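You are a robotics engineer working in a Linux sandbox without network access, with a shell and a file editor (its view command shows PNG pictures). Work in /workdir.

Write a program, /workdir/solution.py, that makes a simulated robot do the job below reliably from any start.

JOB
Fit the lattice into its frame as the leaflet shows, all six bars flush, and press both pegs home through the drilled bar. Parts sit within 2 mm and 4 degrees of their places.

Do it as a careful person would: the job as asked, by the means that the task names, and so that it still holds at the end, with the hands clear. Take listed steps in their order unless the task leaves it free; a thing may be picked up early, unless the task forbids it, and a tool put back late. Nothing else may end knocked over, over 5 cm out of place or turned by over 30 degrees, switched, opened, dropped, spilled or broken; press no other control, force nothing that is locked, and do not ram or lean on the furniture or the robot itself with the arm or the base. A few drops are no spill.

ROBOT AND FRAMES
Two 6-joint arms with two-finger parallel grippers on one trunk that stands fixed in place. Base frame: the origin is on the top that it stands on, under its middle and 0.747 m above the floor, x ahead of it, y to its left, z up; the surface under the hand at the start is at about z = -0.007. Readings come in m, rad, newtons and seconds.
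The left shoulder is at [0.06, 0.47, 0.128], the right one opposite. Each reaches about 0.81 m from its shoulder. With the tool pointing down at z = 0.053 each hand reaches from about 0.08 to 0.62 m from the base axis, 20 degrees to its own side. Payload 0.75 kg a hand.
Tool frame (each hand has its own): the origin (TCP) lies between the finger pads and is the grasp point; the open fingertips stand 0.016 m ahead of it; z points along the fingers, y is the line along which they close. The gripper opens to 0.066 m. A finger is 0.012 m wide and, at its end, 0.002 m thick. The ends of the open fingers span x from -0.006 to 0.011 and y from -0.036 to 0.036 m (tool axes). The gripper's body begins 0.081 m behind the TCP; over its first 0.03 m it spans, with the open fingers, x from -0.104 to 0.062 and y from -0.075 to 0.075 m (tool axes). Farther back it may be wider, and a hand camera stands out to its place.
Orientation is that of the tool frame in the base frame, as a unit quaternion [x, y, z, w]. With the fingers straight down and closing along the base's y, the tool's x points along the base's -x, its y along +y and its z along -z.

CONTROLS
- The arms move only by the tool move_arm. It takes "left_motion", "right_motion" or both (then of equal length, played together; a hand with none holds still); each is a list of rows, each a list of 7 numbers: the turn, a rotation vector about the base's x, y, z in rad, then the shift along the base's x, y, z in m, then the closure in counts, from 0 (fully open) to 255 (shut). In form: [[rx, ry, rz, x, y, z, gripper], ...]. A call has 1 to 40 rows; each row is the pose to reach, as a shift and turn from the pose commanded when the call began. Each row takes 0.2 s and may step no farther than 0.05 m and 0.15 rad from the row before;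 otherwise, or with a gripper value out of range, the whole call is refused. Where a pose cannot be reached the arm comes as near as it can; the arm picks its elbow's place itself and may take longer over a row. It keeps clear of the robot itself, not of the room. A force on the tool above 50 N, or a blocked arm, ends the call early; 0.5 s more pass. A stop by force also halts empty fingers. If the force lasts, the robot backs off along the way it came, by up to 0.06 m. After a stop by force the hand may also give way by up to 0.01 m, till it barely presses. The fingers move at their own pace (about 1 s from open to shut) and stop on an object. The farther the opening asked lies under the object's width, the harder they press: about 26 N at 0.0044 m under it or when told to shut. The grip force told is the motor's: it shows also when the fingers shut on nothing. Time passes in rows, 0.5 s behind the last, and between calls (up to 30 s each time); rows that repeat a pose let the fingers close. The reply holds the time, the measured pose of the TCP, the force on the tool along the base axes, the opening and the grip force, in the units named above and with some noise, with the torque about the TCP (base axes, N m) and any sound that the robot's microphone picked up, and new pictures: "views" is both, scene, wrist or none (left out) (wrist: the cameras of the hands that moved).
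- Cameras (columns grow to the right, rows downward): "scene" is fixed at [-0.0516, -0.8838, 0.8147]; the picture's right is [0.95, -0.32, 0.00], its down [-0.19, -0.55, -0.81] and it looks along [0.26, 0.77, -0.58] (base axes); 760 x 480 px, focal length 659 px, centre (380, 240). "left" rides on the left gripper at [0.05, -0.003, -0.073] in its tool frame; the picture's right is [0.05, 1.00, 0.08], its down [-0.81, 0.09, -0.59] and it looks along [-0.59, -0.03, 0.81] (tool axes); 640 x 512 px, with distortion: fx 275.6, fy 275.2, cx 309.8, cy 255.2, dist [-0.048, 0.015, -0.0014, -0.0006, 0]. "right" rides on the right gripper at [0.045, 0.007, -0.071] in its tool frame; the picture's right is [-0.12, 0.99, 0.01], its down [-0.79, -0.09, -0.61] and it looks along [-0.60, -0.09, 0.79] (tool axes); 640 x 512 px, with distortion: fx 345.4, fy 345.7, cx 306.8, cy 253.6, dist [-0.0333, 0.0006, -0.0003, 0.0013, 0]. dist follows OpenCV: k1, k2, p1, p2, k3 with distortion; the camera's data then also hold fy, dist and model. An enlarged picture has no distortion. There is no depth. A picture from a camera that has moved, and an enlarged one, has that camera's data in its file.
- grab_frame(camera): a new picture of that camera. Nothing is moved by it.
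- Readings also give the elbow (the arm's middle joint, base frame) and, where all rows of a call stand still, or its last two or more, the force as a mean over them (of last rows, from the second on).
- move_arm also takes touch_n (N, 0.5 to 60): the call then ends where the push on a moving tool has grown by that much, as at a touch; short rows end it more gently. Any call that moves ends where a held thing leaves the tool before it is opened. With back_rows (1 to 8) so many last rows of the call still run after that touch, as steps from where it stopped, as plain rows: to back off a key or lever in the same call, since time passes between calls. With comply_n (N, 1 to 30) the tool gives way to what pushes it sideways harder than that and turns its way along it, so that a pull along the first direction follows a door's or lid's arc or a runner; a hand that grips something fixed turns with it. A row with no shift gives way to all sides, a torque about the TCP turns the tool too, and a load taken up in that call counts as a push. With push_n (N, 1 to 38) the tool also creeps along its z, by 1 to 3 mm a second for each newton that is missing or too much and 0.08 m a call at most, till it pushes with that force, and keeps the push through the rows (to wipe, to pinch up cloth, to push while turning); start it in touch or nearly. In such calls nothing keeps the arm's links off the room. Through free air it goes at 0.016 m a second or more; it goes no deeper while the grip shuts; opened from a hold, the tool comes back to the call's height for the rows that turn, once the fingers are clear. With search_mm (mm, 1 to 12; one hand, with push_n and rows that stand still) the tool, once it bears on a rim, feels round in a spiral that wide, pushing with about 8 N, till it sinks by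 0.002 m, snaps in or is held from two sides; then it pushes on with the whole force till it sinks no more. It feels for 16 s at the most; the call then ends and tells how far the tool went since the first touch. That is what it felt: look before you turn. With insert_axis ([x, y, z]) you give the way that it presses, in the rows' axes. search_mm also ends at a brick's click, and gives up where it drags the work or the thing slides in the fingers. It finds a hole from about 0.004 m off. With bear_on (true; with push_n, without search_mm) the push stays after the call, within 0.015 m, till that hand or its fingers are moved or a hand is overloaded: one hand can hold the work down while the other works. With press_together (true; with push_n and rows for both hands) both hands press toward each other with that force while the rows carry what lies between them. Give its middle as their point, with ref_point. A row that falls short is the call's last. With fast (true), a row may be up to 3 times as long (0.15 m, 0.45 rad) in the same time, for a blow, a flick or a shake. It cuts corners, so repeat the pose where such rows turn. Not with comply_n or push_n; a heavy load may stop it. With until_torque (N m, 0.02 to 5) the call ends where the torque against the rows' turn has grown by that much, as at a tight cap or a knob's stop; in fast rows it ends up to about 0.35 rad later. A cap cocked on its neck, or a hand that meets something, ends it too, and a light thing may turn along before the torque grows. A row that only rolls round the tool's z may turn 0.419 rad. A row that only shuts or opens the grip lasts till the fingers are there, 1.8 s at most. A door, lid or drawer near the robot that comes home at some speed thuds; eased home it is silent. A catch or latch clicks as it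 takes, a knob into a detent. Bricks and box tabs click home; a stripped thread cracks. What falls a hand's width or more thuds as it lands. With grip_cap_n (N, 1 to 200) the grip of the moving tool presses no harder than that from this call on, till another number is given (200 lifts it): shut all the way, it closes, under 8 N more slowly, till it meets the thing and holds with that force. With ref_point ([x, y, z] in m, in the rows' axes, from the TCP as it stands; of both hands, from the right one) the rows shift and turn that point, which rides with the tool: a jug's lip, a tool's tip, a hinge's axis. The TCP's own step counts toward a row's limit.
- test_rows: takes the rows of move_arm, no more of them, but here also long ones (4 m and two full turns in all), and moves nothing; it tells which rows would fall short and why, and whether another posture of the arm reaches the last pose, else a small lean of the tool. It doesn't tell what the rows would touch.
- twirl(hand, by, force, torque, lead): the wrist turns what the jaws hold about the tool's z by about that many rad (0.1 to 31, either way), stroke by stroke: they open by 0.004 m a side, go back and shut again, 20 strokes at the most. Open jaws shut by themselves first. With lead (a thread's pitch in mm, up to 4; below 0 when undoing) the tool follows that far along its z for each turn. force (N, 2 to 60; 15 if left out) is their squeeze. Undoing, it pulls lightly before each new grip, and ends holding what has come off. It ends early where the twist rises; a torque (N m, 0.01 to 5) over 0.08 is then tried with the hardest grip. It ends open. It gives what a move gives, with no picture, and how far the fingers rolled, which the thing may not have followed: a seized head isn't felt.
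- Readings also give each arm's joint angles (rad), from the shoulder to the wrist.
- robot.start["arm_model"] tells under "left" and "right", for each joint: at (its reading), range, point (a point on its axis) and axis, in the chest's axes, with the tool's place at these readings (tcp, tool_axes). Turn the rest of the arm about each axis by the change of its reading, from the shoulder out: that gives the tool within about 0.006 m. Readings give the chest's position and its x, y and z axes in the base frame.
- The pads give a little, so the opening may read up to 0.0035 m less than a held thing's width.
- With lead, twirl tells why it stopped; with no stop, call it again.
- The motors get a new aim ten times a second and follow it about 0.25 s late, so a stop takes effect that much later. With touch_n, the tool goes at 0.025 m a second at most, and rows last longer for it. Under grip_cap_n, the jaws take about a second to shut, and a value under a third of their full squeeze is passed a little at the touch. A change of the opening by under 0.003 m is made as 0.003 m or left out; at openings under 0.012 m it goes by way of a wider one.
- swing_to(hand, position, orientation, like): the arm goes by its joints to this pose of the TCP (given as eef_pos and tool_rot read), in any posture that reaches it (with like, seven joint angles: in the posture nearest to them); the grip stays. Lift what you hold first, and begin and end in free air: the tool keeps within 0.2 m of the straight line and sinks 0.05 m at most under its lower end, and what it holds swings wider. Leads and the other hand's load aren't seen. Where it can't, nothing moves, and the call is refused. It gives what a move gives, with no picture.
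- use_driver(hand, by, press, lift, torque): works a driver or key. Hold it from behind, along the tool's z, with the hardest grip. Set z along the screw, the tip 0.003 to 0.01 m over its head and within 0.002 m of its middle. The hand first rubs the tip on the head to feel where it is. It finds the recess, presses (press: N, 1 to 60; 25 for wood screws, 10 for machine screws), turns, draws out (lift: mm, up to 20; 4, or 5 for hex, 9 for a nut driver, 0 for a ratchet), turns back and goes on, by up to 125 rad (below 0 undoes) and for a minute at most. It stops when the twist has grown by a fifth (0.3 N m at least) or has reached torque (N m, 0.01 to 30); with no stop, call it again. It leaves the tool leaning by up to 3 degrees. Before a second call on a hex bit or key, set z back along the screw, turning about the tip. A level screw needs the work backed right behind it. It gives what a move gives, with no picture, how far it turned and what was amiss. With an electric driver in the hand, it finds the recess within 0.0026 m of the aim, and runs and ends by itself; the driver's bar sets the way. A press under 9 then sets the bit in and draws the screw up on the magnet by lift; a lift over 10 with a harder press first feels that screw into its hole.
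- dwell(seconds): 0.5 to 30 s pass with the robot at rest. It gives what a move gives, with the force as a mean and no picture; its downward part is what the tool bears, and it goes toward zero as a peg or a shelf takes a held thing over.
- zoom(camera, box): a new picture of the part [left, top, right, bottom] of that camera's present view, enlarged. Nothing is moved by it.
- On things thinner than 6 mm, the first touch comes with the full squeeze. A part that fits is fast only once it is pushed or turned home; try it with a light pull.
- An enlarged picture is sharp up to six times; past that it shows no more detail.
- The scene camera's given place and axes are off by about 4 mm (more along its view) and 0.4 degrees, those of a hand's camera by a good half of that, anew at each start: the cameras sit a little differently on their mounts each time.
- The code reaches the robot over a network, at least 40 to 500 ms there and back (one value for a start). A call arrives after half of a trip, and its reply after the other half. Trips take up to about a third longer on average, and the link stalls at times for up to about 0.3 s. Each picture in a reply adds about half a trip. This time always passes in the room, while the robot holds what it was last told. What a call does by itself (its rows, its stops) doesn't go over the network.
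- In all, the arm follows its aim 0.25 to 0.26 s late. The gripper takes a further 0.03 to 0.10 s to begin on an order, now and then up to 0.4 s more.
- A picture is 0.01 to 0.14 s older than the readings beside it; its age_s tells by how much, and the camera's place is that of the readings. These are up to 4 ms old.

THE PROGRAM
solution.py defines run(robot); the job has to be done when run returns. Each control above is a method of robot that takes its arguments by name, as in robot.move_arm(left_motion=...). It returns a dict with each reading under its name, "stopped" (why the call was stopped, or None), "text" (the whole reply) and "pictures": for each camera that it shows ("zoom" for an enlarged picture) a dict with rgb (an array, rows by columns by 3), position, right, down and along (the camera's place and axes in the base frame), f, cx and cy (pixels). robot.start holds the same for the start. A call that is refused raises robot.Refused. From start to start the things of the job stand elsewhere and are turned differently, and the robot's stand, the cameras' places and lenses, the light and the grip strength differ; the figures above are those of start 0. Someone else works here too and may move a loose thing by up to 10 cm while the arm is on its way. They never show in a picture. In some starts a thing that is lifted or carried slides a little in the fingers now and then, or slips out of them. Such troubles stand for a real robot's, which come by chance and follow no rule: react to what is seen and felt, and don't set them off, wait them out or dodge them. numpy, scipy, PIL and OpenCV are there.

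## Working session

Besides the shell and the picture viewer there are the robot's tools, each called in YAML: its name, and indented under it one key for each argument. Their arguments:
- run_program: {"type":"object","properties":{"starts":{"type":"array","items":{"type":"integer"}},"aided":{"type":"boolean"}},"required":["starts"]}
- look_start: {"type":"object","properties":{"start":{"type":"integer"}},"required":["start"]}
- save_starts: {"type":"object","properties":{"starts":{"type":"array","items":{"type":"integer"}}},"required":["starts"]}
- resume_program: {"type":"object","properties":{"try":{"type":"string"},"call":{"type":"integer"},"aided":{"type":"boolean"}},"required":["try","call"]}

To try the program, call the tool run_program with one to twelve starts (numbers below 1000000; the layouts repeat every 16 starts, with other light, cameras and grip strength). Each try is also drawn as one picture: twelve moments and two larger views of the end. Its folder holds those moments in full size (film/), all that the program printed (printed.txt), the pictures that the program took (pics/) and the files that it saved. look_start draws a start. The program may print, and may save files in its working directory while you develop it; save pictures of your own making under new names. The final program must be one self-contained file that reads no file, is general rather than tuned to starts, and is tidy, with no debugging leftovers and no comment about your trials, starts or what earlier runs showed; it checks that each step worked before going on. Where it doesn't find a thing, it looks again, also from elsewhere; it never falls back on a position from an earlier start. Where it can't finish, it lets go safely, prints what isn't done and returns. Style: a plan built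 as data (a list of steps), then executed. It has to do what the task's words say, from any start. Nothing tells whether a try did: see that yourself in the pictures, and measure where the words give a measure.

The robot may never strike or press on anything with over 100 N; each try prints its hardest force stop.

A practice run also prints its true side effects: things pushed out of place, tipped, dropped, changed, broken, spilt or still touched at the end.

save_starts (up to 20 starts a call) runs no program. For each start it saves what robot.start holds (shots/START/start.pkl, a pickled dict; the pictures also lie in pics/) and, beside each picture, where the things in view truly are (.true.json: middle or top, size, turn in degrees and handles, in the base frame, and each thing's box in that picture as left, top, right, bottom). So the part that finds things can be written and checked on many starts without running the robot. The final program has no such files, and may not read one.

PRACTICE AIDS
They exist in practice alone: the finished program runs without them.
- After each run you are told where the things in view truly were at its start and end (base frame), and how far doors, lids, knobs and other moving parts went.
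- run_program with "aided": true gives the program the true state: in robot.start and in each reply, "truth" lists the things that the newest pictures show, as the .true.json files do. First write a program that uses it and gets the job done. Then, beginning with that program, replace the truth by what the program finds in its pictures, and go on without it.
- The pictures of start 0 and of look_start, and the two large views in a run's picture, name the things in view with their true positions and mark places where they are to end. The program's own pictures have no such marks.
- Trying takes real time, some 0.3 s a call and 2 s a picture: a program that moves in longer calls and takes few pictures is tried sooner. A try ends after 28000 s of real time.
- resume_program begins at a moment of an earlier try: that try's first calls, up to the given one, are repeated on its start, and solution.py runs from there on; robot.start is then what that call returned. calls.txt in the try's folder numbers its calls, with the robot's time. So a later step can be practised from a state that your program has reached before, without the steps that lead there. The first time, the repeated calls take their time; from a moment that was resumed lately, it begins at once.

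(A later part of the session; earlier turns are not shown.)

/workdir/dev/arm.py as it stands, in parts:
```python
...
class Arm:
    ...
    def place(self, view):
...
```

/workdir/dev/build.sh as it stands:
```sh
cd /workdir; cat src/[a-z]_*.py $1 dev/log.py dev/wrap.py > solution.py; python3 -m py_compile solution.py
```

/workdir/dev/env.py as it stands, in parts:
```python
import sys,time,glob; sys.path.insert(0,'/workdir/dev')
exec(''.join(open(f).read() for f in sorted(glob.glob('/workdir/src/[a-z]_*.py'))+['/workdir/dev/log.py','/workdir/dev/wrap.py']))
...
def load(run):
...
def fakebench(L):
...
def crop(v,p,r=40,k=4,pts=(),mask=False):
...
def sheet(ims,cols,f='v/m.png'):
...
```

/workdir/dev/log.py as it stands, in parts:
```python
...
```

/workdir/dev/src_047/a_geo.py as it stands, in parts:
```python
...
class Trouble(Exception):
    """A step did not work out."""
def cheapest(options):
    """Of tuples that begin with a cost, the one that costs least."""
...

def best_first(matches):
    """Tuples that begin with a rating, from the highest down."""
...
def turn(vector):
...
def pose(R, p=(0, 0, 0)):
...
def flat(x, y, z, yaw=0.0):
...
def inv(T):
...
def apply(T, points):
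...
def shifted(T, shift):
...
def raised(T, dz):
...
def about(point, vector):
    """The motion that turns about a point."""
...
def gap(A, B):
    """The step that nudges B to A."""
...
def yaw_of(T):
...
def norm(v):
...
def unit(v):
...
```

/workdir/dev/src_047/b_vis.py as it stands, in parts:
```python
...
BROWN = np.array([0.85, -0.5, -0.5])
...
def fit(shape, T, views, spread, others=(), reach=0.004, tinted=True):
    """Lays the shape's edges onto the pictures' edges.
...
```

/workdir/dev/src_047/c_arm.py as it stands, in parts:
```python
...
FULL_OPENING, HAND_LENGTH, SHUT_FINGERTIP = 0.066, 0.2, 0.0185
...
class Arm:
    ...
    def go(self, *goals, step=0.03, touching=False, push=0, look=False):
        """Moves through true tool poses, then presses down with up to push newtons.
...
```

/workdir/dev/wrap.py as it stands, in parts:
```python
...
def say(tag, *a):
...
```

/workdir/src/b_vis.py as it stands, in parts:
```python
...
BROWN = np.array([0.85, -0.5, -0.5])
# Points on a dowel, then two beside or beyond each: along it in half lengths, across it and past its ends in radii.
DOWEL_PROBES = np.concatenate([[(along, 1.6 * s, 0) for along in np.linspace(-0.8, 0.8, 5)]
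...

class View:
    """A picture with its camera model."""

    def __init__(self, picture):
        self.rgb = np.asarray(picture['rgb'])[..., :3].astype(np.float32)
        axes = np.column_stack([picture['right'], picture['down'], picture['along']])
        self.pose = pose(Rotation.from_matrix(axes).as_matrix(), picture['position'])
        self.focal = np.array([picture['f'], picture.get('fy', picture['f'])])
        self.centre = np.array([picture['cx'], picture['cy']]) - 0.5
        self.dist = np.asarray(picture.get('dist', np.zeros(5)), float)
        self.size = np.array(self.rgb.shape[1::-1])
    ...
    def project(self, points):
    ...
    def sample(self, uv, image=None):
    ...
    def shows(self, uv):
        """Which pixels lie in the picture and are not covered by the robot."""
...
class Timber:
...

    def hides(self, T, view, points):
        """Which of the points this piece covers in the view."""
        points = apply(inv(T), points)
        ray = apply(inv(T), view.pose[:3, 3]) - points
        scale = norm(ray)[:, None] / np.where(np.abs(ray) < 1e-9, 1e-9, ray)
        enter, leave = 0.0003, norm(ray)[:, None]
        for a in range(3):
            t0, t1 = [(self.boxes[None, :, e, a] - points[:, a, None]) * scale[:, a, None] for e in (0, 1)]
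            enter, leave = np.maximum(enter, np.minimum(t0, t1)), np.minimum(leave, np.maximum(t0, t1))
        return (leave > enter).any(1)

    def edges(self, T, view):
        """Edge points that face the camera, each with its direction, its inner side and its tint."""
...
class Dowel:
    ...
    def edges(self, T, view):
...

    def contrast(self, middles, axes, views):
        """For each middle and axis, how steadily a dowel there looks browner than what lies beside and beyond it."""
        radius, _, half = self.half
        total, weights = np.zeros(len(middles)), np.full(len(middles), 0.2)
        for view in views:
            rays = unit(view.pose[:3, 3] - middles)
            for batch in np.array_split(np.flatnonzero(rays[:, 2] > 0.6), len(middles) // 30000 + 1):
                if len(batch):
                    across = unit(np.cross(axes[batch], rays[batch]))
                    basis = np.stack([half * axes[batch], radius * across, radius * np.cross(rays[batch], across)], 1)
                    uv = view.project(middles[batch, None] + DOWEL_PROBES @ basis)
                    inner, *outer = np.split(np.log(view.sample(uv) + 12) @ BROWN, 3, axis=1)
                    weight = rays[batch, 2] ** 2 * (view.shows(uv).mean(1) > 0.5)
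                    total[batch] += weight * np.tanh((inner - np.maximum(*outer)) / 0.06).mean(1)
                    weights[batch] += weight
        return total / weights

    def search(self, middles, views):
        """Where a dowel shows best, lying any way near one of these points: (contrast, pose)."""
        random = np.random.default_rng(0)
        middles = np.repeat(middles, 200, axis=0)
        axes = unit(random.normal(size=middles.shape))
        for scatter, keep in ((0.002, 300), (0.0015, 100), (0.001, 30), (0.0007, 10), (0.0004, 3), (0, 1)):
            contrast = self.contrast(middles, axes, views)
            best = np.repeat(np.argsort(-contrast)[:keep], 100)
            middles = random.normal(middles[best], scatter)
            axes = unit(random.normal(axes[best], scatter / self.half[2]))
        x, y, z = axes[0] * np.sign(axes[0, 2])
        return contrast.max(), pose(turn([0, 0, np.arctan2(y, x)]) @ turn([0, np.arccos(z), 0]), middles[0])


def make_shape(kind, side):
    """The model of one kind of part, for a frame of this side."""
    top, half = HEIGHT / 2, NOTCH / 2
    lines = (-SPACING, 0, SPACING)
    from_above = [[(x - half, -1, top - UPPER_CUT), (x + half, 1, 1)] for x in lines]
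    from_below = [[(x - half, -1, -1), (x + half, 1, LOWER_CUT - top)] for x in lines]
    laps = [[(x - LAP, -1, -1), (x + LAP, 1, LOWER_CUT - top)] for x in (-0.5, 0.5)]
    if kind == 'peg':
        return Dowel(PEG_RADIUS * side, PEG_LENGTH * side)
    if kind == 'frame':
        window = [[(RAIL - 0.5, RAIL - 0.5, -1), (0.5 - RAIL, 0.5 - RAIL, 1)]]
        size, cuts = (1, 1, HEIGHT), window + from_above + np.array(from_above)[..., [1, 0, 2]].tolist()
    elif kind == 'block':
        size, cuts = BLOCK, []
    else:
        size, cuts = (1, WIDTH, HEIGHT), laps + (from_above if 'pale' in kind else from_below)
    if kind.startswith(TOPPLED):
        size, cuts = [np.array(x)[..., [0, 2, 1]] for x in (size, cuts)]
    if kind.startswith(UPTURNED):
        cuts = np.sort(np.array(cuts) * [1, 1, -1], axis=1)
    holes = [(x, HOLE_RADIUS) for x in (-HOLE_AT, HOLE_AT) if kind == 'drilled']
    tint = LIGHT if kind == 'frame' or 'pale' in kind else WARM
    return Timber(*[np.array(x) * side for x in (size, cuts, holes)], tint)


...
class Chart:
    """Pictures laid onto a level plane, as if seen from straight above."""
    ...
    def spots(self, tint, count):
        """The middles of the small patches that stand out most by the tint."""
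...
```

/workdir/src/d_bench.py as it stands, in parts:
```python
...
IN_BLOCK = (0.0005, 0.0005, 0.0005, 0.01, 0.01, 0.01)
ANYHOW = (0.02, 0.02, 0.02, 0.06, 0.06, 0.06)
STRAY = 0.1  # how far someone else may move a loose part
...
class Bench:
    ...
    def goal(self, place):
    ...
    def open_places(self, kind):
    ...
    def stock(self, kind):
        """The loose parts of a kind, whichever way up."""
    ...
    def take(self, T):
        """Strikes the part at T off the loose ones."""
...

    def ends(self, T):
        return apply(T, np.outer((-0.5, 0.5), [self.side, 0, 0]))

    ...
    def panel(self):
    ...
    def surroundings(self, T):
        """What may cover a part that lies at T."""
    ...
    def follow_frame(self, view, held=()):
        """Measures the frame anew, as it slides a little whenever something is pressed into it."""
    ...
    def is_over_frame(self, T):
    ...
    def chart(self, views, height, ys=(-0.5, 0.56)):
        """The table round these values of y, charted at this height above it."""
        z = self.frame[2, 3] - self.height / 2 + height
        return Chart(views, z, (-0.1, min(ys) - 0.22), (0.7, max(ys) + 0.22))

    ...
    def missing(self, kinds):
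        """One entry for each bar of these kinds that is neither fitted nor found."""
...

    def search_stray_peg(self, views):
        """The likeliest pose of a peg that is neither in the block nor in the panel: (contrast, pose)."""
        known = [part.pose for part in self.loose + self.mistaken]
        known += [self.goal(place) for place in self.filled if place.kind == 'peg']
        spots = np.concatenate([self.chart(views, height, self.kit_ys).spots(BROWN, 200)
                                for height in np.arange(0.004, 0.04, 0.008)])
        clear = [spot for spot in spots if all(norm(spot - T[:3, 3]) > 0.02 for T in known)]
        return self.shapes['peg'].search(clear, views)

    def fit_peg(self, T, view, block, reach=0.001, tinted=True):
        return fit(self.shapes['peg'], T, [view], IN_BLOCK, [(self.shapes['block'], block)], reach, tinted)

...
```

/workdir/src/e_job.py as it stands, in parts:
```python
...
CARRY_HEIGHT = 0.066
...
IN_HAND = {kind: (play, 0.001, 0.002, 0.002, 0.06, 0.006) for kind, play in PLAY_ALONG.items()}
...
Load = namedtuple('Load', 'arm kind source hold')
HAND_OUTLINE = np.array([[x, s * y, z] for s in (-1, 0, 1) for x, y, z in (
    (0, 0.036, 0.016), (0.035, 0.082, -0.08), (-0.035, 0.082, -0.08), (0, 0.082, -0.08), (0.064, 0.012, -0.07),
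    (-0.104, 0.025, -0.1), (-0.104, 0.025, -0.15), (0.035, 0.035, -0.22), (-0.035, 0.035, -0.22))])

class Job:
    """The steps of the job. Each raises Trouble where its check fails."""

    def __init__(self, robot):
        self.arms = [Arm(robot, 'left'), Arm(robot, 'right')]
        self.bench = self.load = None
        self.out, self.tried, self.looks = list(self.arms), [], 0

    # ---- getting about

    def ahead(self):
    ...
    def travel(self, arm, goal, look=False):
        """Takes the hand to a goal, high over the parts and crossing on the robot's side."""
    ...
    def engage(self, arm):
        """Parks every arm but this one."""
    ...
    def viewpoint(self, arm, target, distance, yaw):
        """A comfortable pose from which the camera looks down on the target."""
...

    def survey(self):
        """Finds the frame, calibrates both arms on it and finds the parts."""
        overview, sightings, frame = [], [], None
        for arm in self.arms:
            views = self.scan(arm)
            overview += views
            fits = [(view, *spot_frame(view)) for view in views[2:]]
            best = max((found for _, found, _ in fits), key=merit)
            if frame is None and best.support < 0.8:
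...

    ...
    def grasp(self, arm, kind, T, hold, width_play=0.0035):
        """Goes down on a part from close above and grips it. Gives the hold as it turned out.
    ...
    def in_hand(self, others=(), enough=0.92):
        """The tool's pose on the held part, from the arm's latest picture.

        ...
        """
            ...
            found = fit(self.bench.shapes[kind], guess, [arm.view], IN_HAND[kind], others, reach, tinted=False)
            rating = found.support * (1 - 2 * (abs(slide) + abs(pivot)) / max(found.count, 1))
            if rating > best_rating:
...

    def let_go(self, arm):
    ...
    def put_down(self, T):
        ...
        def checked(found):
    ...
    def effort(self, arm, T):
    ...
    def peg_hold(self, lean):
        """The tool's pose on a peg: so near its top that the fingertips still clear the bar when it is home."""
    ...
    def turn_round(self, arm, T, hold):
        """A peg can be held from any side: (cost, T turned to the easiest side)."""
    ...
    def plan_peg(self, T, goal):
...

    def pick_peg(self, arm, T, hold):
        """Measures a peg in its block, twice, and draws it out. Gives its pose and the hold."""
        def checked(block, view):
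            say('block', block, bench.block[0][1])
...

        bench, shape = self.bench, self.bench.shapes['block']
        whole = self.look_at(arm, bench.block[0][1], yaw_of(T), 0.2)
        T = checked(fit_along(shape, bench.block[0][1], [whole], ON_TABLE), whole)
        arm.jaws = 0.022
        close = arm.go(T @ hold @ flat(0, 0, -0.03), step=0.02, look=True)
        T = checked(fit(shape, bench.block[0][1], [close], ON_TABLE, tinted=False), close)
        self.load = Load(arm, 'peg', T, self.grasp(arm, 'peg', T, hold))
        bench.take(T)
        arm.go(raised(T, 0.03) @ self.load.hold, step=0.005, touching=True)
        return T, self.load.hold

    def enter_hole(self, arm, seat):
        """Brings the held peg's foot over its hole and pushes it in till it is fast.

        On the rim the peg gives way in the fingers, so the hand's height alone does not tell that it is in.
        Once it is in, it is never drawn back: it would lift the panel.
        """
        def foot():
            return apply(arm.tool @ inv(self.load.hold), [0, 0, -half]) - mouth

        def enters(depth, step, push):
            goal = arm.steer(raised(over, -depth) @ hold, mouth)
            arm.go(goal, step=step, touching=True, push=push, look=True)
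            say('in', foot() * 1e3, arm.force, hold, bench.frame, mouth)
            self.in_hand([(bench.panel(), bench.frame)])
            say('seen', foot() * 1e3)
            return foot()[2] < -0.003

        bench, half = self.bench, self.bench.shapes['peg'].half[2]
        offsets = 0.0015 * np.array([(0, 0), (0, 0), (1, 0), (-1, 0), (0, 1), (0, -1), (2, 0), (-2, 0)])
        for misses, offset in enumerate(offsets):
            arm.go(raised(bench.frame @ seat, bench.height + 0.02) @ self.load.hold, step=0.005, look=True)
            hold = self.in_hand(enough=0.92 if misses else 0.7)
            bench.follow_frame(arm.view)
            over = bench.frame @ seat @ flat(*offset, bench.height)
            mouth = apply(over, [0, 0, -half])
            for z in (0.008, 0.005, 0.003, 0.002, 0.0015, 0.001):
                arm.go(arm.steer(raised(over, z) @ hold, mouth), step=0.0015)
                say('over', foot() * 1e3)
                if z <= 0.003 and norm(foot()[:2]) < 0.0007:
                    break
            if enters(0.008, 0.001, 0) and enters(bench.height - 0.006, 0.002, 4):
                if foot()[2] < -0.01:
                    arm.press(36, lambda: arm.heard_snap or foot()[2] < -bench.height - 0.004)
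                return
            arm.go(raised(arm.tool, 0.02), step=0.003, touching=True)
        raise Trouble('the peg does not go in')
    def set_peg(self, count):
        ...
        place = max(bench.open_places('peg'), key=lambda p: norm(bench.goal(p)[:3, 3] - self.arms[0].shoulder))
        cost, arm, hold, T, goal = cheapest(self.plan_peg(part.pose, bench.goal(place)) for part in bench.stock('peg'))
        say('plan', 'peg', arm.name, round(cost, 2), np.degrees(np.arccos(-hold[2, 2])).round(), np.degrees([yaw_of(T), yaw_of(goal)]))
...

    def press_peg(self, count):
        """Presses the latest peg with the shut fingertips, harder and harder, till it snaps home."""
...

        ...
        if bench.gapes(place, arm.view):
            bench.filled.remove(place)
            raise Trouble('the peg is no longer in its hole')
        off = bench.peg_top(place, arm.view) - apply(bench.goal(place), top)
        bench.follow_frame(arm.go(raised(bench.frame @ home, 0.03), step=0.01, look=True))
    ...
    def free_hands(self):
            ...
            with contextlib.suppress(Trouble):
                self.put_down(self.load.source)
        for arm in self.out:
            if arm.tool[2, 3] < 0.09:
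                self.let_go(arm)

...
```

View /workdir/v/m.png

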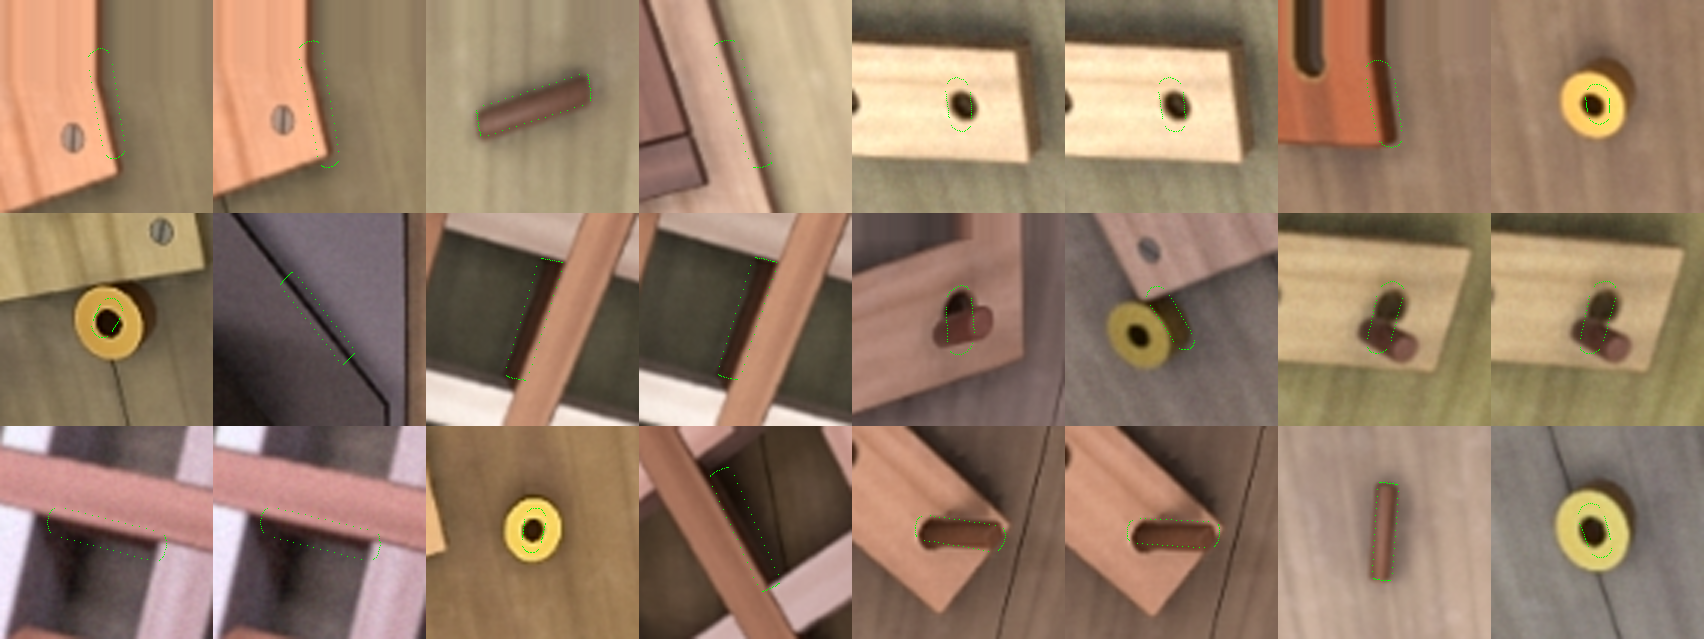

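```bash
cd /workdir && cat > /tmp/e3.py <<'EOF'
import sys; sys.path.insert(0,'/workdir/dev'); from ed import *
cut(B,"# Points on a dowel, then two","\n\nclass View:",'''# Points just inside a dowel's outline, then just outside: along it in half lengths, across it and past its ends in radii.
DOWEL_PROBES = np.array([[[(along, side * (1 + out), 0) for along in np.linspace(-0.8, 0.8, 5)]
                          + [(end, 0.4 * side, end * out) for end in (-1, 1)] for side in (-1, 1)]
                         for out in (-0.45, 0.6)])
''')
cut(B,"    def contrast(self, middles, axes, views):","def make_shape",'''    def contrast(self, middles, axes, views):
        """For each middle and axis, how steadily a dowel there looks browner than what lies beside and beyond it."""
        radius, _, half = self.half
        total, weights = 0, 0.3
        for view in views:
            rays = unit(view.pose[:3, 3] - middles)
            across = unit(np.cross(axes, rays))
            beyond = radius * np.cross(rays, across)
            along = half * axes + beyond * np.abs((axes * rays).sum(1, keepdims=True))
            uv = view.project(middles[:, None, None, None] + DOWEL_PROBES @ np.stack([along, radius * across, beyond], 1)[:, None, None])
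            inner, outer = np.moveaxis(np.log(view.sample(uv) + 12) @ BROWN, 1, 0)
            weight = view.shows(uv).mean((1, 2, 3)) > 0.4
            total, weights = total + weight * np.tanh((inner - outer).min(1) / 0.06).mean(1), weights + weight
        return total / weights

    def search(self, point, views):
        """Where a dowel shows best, lying any way near this point: (contrast, pose)."""
        random = np.random.default_rng(0)
        middles, axes = random.normal(point, 0.004, (1500, 3)), unit(random.normal(size=(1500, 3)))
        for scatter in (0.002, 0.0015, 0.001, 0.0006, 0):
            contrast = self.contrast(middles, axes, views)
            best = np.repeat(np.argsort(-contrast)[:10], 40)
            middles = random.normal(middles[best], scatter)
            axes = unit(random.normal(axes[best], scatter / self.half[2]))
        x, y, z = axes[0] * np.sign(axes[0, 2])
        return contrast.max(), pose(turn([0, 0, np.arctan2(y, x)]) @ turn([0, np.arccos(z), 0]), middles[0])


''')
cut(D,"    def search_stray_peg(self, views):","    def fit_peg(self",'''    def find_stray_peg(self, views, near, reach):
        """The pose of a peg that has been lost within this reach of a point."""
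        shape, things = self.shapes['peg'], [(self.panel(), self.frame)] + self.block
        known = [part.pose for part in self.loose] + [self.goal(place) for place in self.filled if place.kind == 'peg']
        charts = [Chart(views, self.frame[2, 3] + z, near[:2] - reach, near[:2] + reach)
                  for z in np.arange(0.004, 0.04, 0.008) - self.height / 2]
        rough = [shape.search(spot, views) for chart in charts for spot in chart.spots(BROWN, int(300 * reach))]
        options = []
        for contrast, T in best_first(rough):
            if len(options) < 8 and all(norm(gap(S, T)[:3]) > 0.012 for S in known):
                known.append(T)
                found = fit(shape, T, views, FALLEN, things, reach=0.002, tinted=False)
                options.append((contrast + found.support, found.pose))
                say('candidate', 'peg', round(contrast, 2), round(found.support, 2), found.count, found.pose[:3, 3] * 1e3, np.degrees(np.arccos(found.pose[2, 2])).round())
        rating, T = best_first(options)[0]
        if rating < 1.2:
            raise Trouble('no loose peg is seen')
        return T

''')
sub(D,"ANYHOW = (","FALLEN = (0.002, 0.002, 0.002, 0.1, 0.1, 0.001)\nANYHOW = (")
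EOF
python3 /tmp/e3.py; cat > dev/t40.py <<'EOF'
from env import *
import env
D=sum([pickle.load(open(f,'rb')) for f in sys.argv[1:]],[]); ims=[]
for d in D:
    p=max(d['pegs'][-2:],key=lambda x:x['tilt']+1e3*x['centre'][2]) if not d['close'] else d['pegs'][-1]; c=p['centre']+d['off']
    b=fakebench(d['L']); b.frame=d['frame']
    b.block=[(b.shapes['block'],flat(*(d['block']['centre']+d['off']),np.radians(d['block']['yaw'])))]
    for x in d['pegs']:
        for pl in b.open_places('peg'):
            if norm(x['centre']+d['off']-b.goal(pl)[:3,3])<0.008: b.filled.append(pl)
    C=[]; env.say=lambda *a: C.append(a[2:])
    t=time.time()
    try: T=b.find_stray_peg(d['close'] or d['scan'][:5],c+[0.02,-0.03,0],0.12)
    except Trouble as e: T=np.eye(4)
    C.sort(key=lambda a:-a[0]-a[1])
    print(d['run'][5:],'%.0fs'%(time.time()-t),'tilt',p['tilt'],' | '.join('%.2f %.2f/%d %s %d'%(a[0],a[1],a[2],(a[3]-c*1e3).round().astype(int),a[4]) for a in C[:3]),flush=True)
EOF
timeout 570 python3 dev/t40.py dev/t38.pkl
```

```text
053_start2 6s tilt 90 0.92 0.86/192 [-3 -1  2] 89 | 0.61 0.82/41 [-27  55   4] 4 | 0.59 0.51/89 [  34 -152   24] 49
053_start3 6s tilt 90 0.93 0.94/210 [3 0 2] 88 | 0.77 0.90/26 [ 0 82 18] 24 | 0.70 0.88/22 [-44  72   6] 19
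053_start4 7s tilt 90 0.58 0.86/30 [ 27 -48   0] 5 | 0.76 0.59/60 [-9  5 44] 34 | 0.65 0.57/96 [ 0  1 -2] 65
053_start5 7s tilt 90 0.92 0.75/167 [1 1 3] 81 | 0.75 0.43/76 [  67 -154   22] 75 | 0.74 0.35/21 [ -21 -144   20] 40
053_start6 8s tilt 90 0.91 0.88/148 [ 0 -2  2] 89 | 0.63 0.98/59 [ 37  -5 -13] 33 | 0.54 0.73/105 [29  5 13] 21
053_start8 7s tilt 90 0.93 0.89/199 [ 3 -3  1] 89 | 0.75 1.00/17 [ -90 -137    7] 26 | 0.77 0.89/8 [ -87 -131   -3] 26
053_start9 7s tilt 0 0.90 0.96/216 [4 1 1] 1 | 0.54 0.94/58 [-30  -8 -30] 12 | 0.69 0.54/67 [  6   5 -14] 31
053_start10 6s tilt 0 0.78 0.82/138 [-3  1 -2] 1 | 0.49 0.63/141 [  96 -152   -2] 68 | 0.63 0.42/49 [  1   6 -17] 27
053_start11 8s tilt 90 0.61 0.63/146 [-20 -30  20] 40 | 0.62 0.59/71 [37 -4 14] 67 | 0.67 0.50/20 [-74  -9   3] 64
053_start12 8s tilt 43 0.83 0.56/97 [ 8 80  2] 70 | 0.69 0.59/115 [47 14 21] 35 | 0.74 0.51/89 [85 63  7] 84
053_start13 8s tilt 90 0.93 0.99/144 [ 44 -48   5] 30 | 0.69 0.89/196 [ 0  0 -1] 88 | 0.54 0.96/24 [ 49 -50 -14] 53
053_start14 6s tilt 90 0.81 0.65/41 [ -17 -152   10] 28 | 0.88 0.56/125 [ 2 -1 -2] 72 | 0.78 0.49/52 [ -13 -142   19] 31
```

```bash
cd /workdir && cat > dev/t41.py <<'EOF'
from env import *
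D=pickle.load(open('dev/t38.pkl','rb')); ims=[]
for d in D:
    if d['run'].split('start')[1] not in('4','14','5'): continue
    p=d['pegs'][-1]; c=p['centre']+d['off']; sh=make_shape('peg',d['L'])
    s,T=sh.search(c,d['close']); f=fit(sh,T,d['close'],(0.003,0.003,0.003,0.3,0.3,0.001),reach=0.003,tinted=False)
    print(s,np.degrees(np.arccos(T[2,2])),f.support,f.count,np.degrees(np.arccos(f.pose[2,2])),[(v.pose[:3,3]-c).round(2) for v in d['close']])
    for v in d['close']: ims.append(crop(v,c,45,3,[sh.edges(f.pose,v)[0]],mask=True))
sheet(ims,6)
job,V=load('runs/053_start2'); print(job.arms[0].range, job.arms[1].range)
EOF
python3 dev/t41.py
```

```text
0.6518965684705713 83.72940491307195 0.6904761904761905 116 92.1958122860521 [array([-0.1 , -0.06,  0.22]), array([-0.04,  0.02,  0.22]), array([ 0.05, -0.02,  0.22]), array([ 0.02, -0.09,  0.22])]
0.9242878038755038 85.00299393541692 0.7410714285714286 166 85.01204513148127 [array([-0.08, -0.  ,  0.22]), array([-0.03,  0.07,  0.22]), array([0.04, 0.02, 0.22]), array([ 0.  , -0.03,  0.22])]
0.8749002748881111 71.60213932979833 0.875 196 87.73282115636923 [array([-0.08,  0.02,  0.23]), array([-0.03,  0.09,  0.23]), array([0.03, 0.04, 0.23]), array([-0.01, -0.02,  0.22])]
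[[-3.05  3.05]
 [-1.82  1.22]
 [ 0.03  3.11]
 [-3.05  3.05]
 [-1.83  2.2 ]
 [-3.05  3.05]] [[-3.05  3.05]
 [-1.82  1.22]
 [ 0.03  3.11]
 [-3.05  3.05]
 [-1.83  2.2 ]
 [-3.05  3.05]]
```

View /workdir/v/m.png

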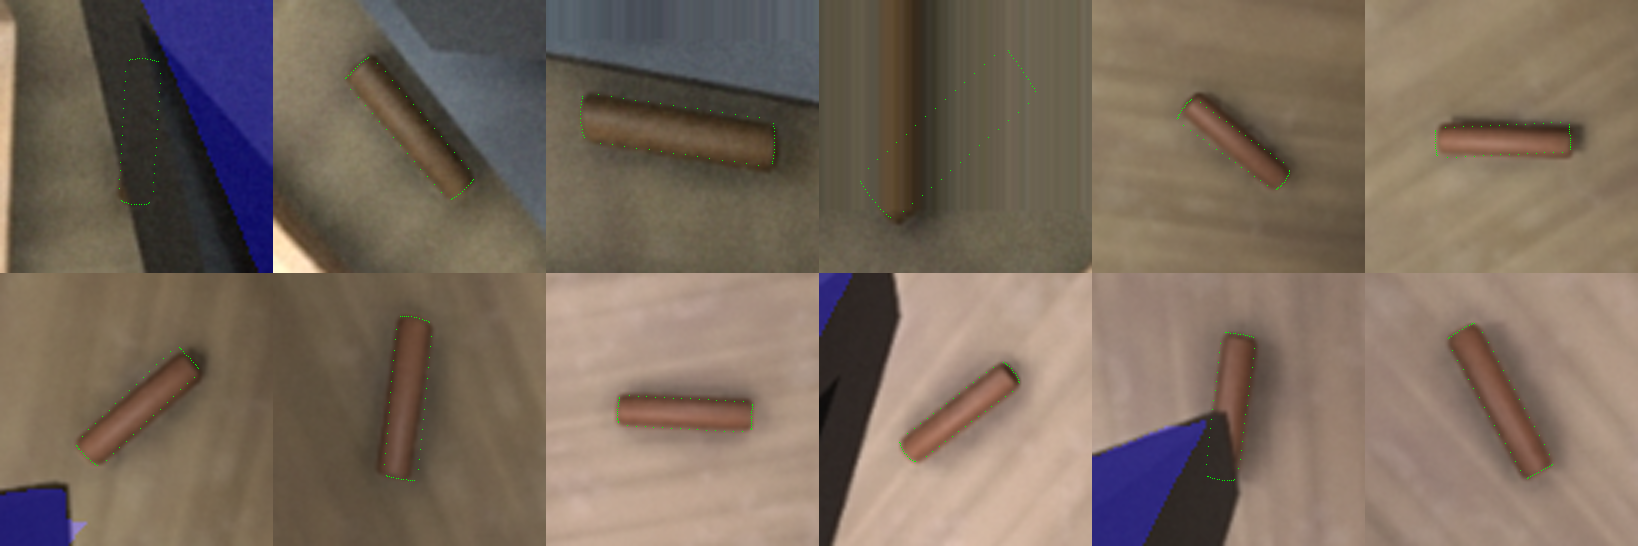

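```bash
cd /workdir && cat > /tmp/e4.py <<'EOF'
import sys; sys.path.insert(0,'/workdir/dev'); from ed import *
sub(D,"FALLEN = (0.002, 0.002, 0.002, 0.1, 0.1, 0.001)\n","LOST = (0.003, 0.003, 0.003, 0.3, 0.3, 0.001)\n")
cut(D,"    def find_stray_peg(self, views, near, reach):","    def fit_peg(self",'''    def find_lost_peg(self, views, near, reach):
        """The pose of a peg that stands, leans or lies within this reach of a point."""
        shape, things, options = self.shapes['peg'], [(self.panel(), self.frame)] + self.block, []
        known = [part.pose for part in self.loose] + [self.goal(place) for place in self.filled if place.kind == 'peg']
        charts = [Chart(views, self.table() + height, near[:2] - reach, near[:2] + reach)
                  for height in np.arange(0.004, 0.04, 0.008)]
        rough = [shape.search(spot, views) for chart in charts for spot in chart.spots(BROWN, int(300 * reach))]
        for contrast, T in best_first(rough)[:30]:
            if all(norm(gap(S, T)[:3]) > 0.012 for S in known):
                found = fit(shape, T, views, LOST, things, reach=0.003, tinted=False)
                options.append((contrast + found.support * min(1, found.count / 100), found.pose))
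        rating, T = best_first(options or [(0, None)])[0]
        say('lost', np.array([o[0] for o in best_first(options)[:4]]), *([T[:3, 3] * 1e3, np.degrees(np.arccos(T[2, 2])).round()] if options else []))
        if rating < 1.15:
            raise Trouble('no loose peg is seen')
        return T

''')
sub(D,'''    def ends(self, T):
''','''    def table(self):
        return self.frame[2, 3] - self.height / 2

    def clearance(self, points):
        """How far these points keep from the table and from the wood of the panel and the block."""
        things = [(shape, self.frame @ at) for shape, at in self.panel().members] + self.block
        return min(points[:, 2].min() - self.table(), *[shape.distance(T, points) for shape, T in things])

    def ends(self, T):
''')
sub(D,'''        z = self.frame[2, 3] - self.height / 2 + height
        return Chart(views, z, (-0.1''','''        return Chart(views, self.table() + height, (-0.1''')
sub(B,'''    def hides(self, T, view, points):
        """Which of the points this piece''','''    def distance(self, T, points):
        """How far the nearest of the points keeps from this piece."""
        points = apply(inv(T), points)[:, None]
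        return np.maximum(self.boxes[:, 0] - points, points - self.boxes[:, 1]).max(-1).min()

    def hides(self, T, view, points):
        """Which of the points this piece''')
sub(B,'''            uv = view.project(middles[:, None, None, None] + DOWEL_PROBES @ np.stack([along, radius * across, beyond], 1)[:, None, None])
''','''            basis = np.stack([along, radius * across, beyond], 1)
            uv = view.project(middles[:, None, None, None] + DOWEL_PROBES @ basis[:, None, None])
''')
sub(B,"# Points just inside a dowel's outline, then just outside: along it in half lengths, across it and past its ends in radii.","# Points just inside a dowel's outline, then just outside: along it in half lengths, across and past its ends in radii.")
sub(J,'''

class Job:''','''PEG_JAWS = 0.014  # the opening with which the fingers reach for a lost peg
FINGER_OUTLINE = np.array([[0.002 + x * (0.006 + 0.25 * s), y * (PEG_JAWS / 2 + 0.002 + 0.4 * s), SHUT_FINGERTIP - s]
                           for x in (-1, 0, 1) for y in (-1, 1) for s in (0, 0.004, 0.009, 0.016, 0.025, 0.04, 0.06)])


class Job:''')
sub(J,'''        self.bench = self.load = None
        self.out, self.tried, self.looks = list(self.arms), [], 0
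''','''        self.bench = self.load = self.lost_at = None
        self.out, self.tried, self.looks, self.hunts = list(self.arms), [], 0, 0
''')
sub(J,'''    def survey(self):''','''    def look_round(self, arm, point, distance):
        """Pictures of a point from four sides, as slanting as the room allows."""
        self.engage(arm)
        self.load, arm.jaws, views = None, FULL_OPENING, []
        for quarter, yaw in enumerate((0.1, 0.8, 1.5, 2.2)):
            above, axis = self.viewpoint(arm, point, distance, -arm.sign * yaw), turn([0, 0, quarter * np.pi / 2])[0]
            ways = [(about(point, slant * axis) @ above, slant) for slant in (0, 0.2, 0.35)]
            _, T = cheapest((self.effort(arm, S) - 10 * slant, S) for S, slant in ways)
            views.append(self.travel(arm, T, look=True))
        return views

    def survey(self):''')
sub(J,"rating = found.support * (1 - 2 * (abs(slide) + abs(pivot)) / max(found.count, 1))","rating = found.support * (1 - 2 * (abs(slide) + abs(pivot)) / max(found.count, 100))")
sub(J,'''        self.load = Load(arm, 'peg', T, self.grasp(arm, 'peg', T, hold))
        bench.take(T)
        arm.go(raised(T, 0.03) @ self.load.hold, step=0.005, touching=True)
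        return T, self.load.hold
''','''        self.load = Load(arm, 'peg', T, self.grasp(arm, 'peg', T, hold))
        bench.take(T)
        return goal

    def plan_lost_peg(self, arms, T, goal):
        """Like plan_peg, for a peg that may lean or lie. The hand takes it leaning one way and sets it leaning the other."""
        options, lying = [], 1 - T[2, 2] ** 2
        outline = np.r_[HAND_OUTLINE[HAND_OUTLINE[:, 2] < 0], FINGER_OUTLINE]
        ways = [T @ flat(0, 0, 0, spin) @ pose(turn([0, flip, 0]))
                for spin in np.radians(np.arange(0, 360, 15)) for flip in (0, np.pi)]
        for arm, lean in itertools.product(arms, np.radians(np.arange(-40, 51, 10))):
            hold = raised(self.peg_hold(lean), -0.002 * lying)
            setting, last = self.turn_round(arm, goal, hold)
            for first in ways:
                tool = raised(first, 0.003 * lying ** 2) @ hold
                if tool[2, 2] < -0.55 and abs(tool[2, 1]) < 0.3:
                    squeeze = max(0, -self.bench.clearance(apply(tool, outline))) / 0.001
                    cost = setting + self.effort(arm, tool) + 3 * (lean - 0.2) ** 2 * (lean > 0) + abs(lean - 0.2)
                    cost += 30 * tool[2, 1] ** 2 + (squeeze ** 2 if squeeze < 4 else np.inf)
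                    options.append((cost, arm, inv(first) @ tool, first, last))
        cost, *plan = cheapest(options or [[np.inf]])
        say('plan', 'lost', round(cost, 2), *([plan[0].name, np.degrees(np.arcsin(plan[1][0, 2])).round(), (plan[2] @ plan[1])[:3, 2], round(self.bench.clearance(apply(plan[2] @ plan[1], outline)) * 1e3, 1)] if plan else []))
        if cost == np.inf:
            raise Trouble('the fallen peg is out of reach')
        return plan

    def pick_lost_peg(self, goal):
        """Like pick_peg, for a peg that has to be looked for round the place where it was lost."""
        bench, self.hunts = self.bench, self.hunts + 1
        near = np.r_[self.lost_at[:2], bench.table()] + turn([0, 0, 2 * self.hunts])[0] * 0.03 * (self.hunts - 1)
        arm = min(self.arms, key=lambda arm: norm(near - arm.shoulder))
        T = bench.find_lost_peg(self.look_round(arm, near, 0.26), near, 0.14)
        arm, *_ = self.plan_lost_peg(self.arms, T, goal)
        T = bench.find_lost_peg(self.look_round(arm, T[:3, 3], 0.17), T[:3, 3], 0.02)
        arm, hold, T, goal = self.plan_lost_peg([arm], T, goal)
        self.lost_at, self.hunts, arm.jaws = T[:3, 3], 0, PEG_JAWS
        before = T @ hold @ flat(0, 0, -0.03)
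        self.travel(arm, raised(before, 0.06))
        found = fit(bench.shapes['peg'], T, [arm.go(before, step=0.01, look=True)], IN_HAND['peg'],
                    bench.surroundings(T), reach=0.003, tinted=False)
        say('peg', found, T)
        if found.support < 0.45:
            raise Trouble('the peg is not where it was')
        T = pose(T[:3, :3], found.pose[:3, 3])
        self.load = Load(arm, 'peg', T, self.grasp(arm, 'peg', T, hold))
        self.lost_at = None
        return goal
''')
cut(J,'''    def pick_peg(self, arm, T, hold):''','''        def checked(block, view):''','''    def pick_peg(self, goal):
        """Measures a peg in its block, twice, and grips it. Gives the goal, turned as suits the hand."""
''')
sub(J,'''        bench, shape = self.bench, self.bench.shapes['block']
''','''        bench, shape = self.bench, self.bench.shapes['block']
        cost, arm, hold, T, goal = cheapest(self.plan_peg(part.pose, goal) for part in bench.stock('peg'))
        say('plan', 'peg', arm.name, round(cost, 2), np.degrees(np.arccos(-hold[2, 2])).round(), np.degrees([yaw_of(T), yaw_of(goal)]))
        if cost == np.inf:
            raise Trouble('the peg is out of reach')
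''')
cut(J,'''        cost, arm, hold, T, goal = cheapest(self.plan_peg(part.pose, bench.goal(place))''','''    def press_peg(self, count):''','''        is_lost = self.lost_at is not None and bench.missing(['peg'])
        is_last = not any(part.kind == 'peg' for part in bench.loose)
        goal = (self.pick_lost_peg if is_lost and (is_last or self.hunts < 2) else self.pick_peg)(bench.goal(place))
        (arm, _, T, hold), seat = self.load, inv(bench.frame) @ goal
        arm.go(raised(T, 0.03) @ hold, step=0.005, touching=True)
        for listener in self.arms:
            listener.heard_snap = False
        bench.follow_frame(arm.go(raised(T, 0.05) @ hold, raised(goal, CARRY_HEIGHT) @ hold, step=0.02, look=True))
        self.in_hand(enough=0.7)
        self.enter_hole(arm, seat)
        self.load = None
        bench.filled.append(place)
        self.let_go(arm)

''')
sub(J,'''            bench.filled.remove(place)
''','''            bench.filled.remove(place)
            self.lost_at = bench.goal(place)[:3, 3]
''')
sub(J,'''                self.put_down(self.load.source)
''','''                self.put_down(self.load.source)
        if self.load and self.load.kind == 'peg':
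            self.lost_at, self.load = self.load.arm.tool[:3, 3], None
''')
EOF
python3 /tmp/e4.py; cat > dev/pegdrop.py <<'EOF'

# practice only: lets each peg go once on its way
_pick = Job.pick_peg
def _dropping(self, goal):
    goal = _pick(self, goal)
    if not hasattr(self, 'rng'):
        self.rng, self.drops = np.random.default_rng(int(abs(self.arms[0].bias[1]) * 1e8)), 0
    self.drops += 1
    if self.drops > 2:
        return goal
    arm, _, T, hold = self.load
    arm.go(raised(T, 0.03) @ hold, step=0.005, touching=True)
    line = arm.line(raised(T, 0.05) @ hold, raised(goal, CARRY_HEIGHT) @ hold, 0.01)
    over = [i for i, S in enumerate(line) if self.bench.is_over_frame(flat(*S[:2, 3], 0))] + [len(line)]
    i = int(self.rng.uniform(0.15, 1) * over[0]) if self.drops == 1 else int(self.rng.uniform(0.5, 1) * len(line))
    S = line[i]
    if self.drops == 2 and self.rng.random() < 0.6:
        S = pose(S[:3, :3], np.r_[self.bench.frame[:2, 3] + self.rng.uniform(-0.08, 0.08, 2), line[-1][2, 3]])
    arm.go(line[0], S, step=0.02)
    arm.jaws = 0.03
    arm.go(shifted(S, [0.004, -0.012, 0]), step=0.005)
    raise Trouble('TEST DROP')
Job.pick_peg = _dropping
EOF
sh dev/build.sh dev/pegdrop.py
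cat > dev/t42.py <<'EOF'
from env import *
import env
D=pickle.load(open('dev/t38.pkl','rb'))
for d in D:
    if not d['close']: continue
    job,V=load(d['run']); c=d['pegs'][-1]['centre']+d['off']
    b=job.bench=fakebench(d['L']); b.frame=d['frame']
    b.block=[(b.shapes['block'],flat(*(d['block']['centre']+d['off']),np.radians(d['block']['yaw'])))]
    t=time.time()
    try:
        T=b.find_lost_peg(d['close'],c,0.03); print((c*1e3).round())
        for pl in b.open_places('peg'): job.plan_lost_peg(job.arms,T,b.goal(pl))
    except Trouble as e: print(e)
    print(d['run'],round(time.time()-t))
EOF
python3 dev/t42.py
```

```text
0 lost [1.81,1.81,1.63,1.57] [221.9,306.9,3.2] 84.0
[225. 308.   1.]
0 plan lost 1.49 left 40.0 [0.37,0.58,-0.73] 2.9
0 plan lost 1.56 left -30.0 [0.43,0.68,-0.59] 2.6
runs/053_start2 3
0 lost [1.87,1.87,1.87,1.87] [349.2,252.9,1.7] 88.0
[346. 253.  -0.]
0 plan lost 1.5 left 40.0 [0.69,0.27,-0.67] 2.9
0 plan lost 1.7 left -40.0 [0.69,0.27,-0.67] 2.9
runs/053_start3 3
0 lost [1.33,1.29,1.2,1.18] [118.6,355.4,-4.] 93.0
[120. 355.  -4.]
0 plan lost 2.48 left 40.0 [-0.73,-0.02,-0.68] 0.6
0 plan lost 1.85 left -40.0 [-0.73,-0.02,-0.68] 0.6
runs/053_start4 3
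0 lost [1.72,1.71,1.71,1.67] [254.2,207.1,3.1] 88.0
[254. 205.   0.]
0 plan lost 1.64 left 40.0 [0.47,0.57,-0.67] 3.8
0 plan lost 1.44 left 40.0 [0.47,0.57,-0.67] 3.8
runs/053_start5 3
0 lost [1.81,1.8,1.77,1.66] [417.2,132.8,5.7] 90.0
[414. 136.   5.]
0 plan lost 1.37 right -40.0 [0.67,0.38,-0.64] 1.9
0 plan lost 1.67 left 40.0 [0.67,0.38,-0.64] 0.3
runs/053_start8 3
0 lost [1.88,1.86,1.14,1.13] [368.4,440.6,30.4] 1.0
[365. 440.  29.]
0 plan lost 0.48 left 20.0 [0.24,-0.25,-0.94] 25.8
0 plan lost 0.24 left 10.0 [0.09,-0.15,-0.99] 26.7
runs/053_start9 4
0 lost [1.59,1.41,1.15,0.91] [431.,321.2,33.] 1.0
[434. 320.  34.]
0 plan lost 2.13 left 30.0 [0.48,0.06,-0.87] 24.9
0 plan lost 1.19 left 20.0 [0.25,-0.21,-0.95] 25.7
runs/053_start10 4
0 lost [1.76,1.75,1.74,1.73] [233.1,216.,-0.1] 88.0
[232. 215.  -2.]
0 plan lost 2.14 left -40.0 [0.09,0.78,-0.61] 0.1
0 plan lost 2.29 left -40.0 [0.09,0.78,-0.61] 0.1
runs/053_start14 3
```

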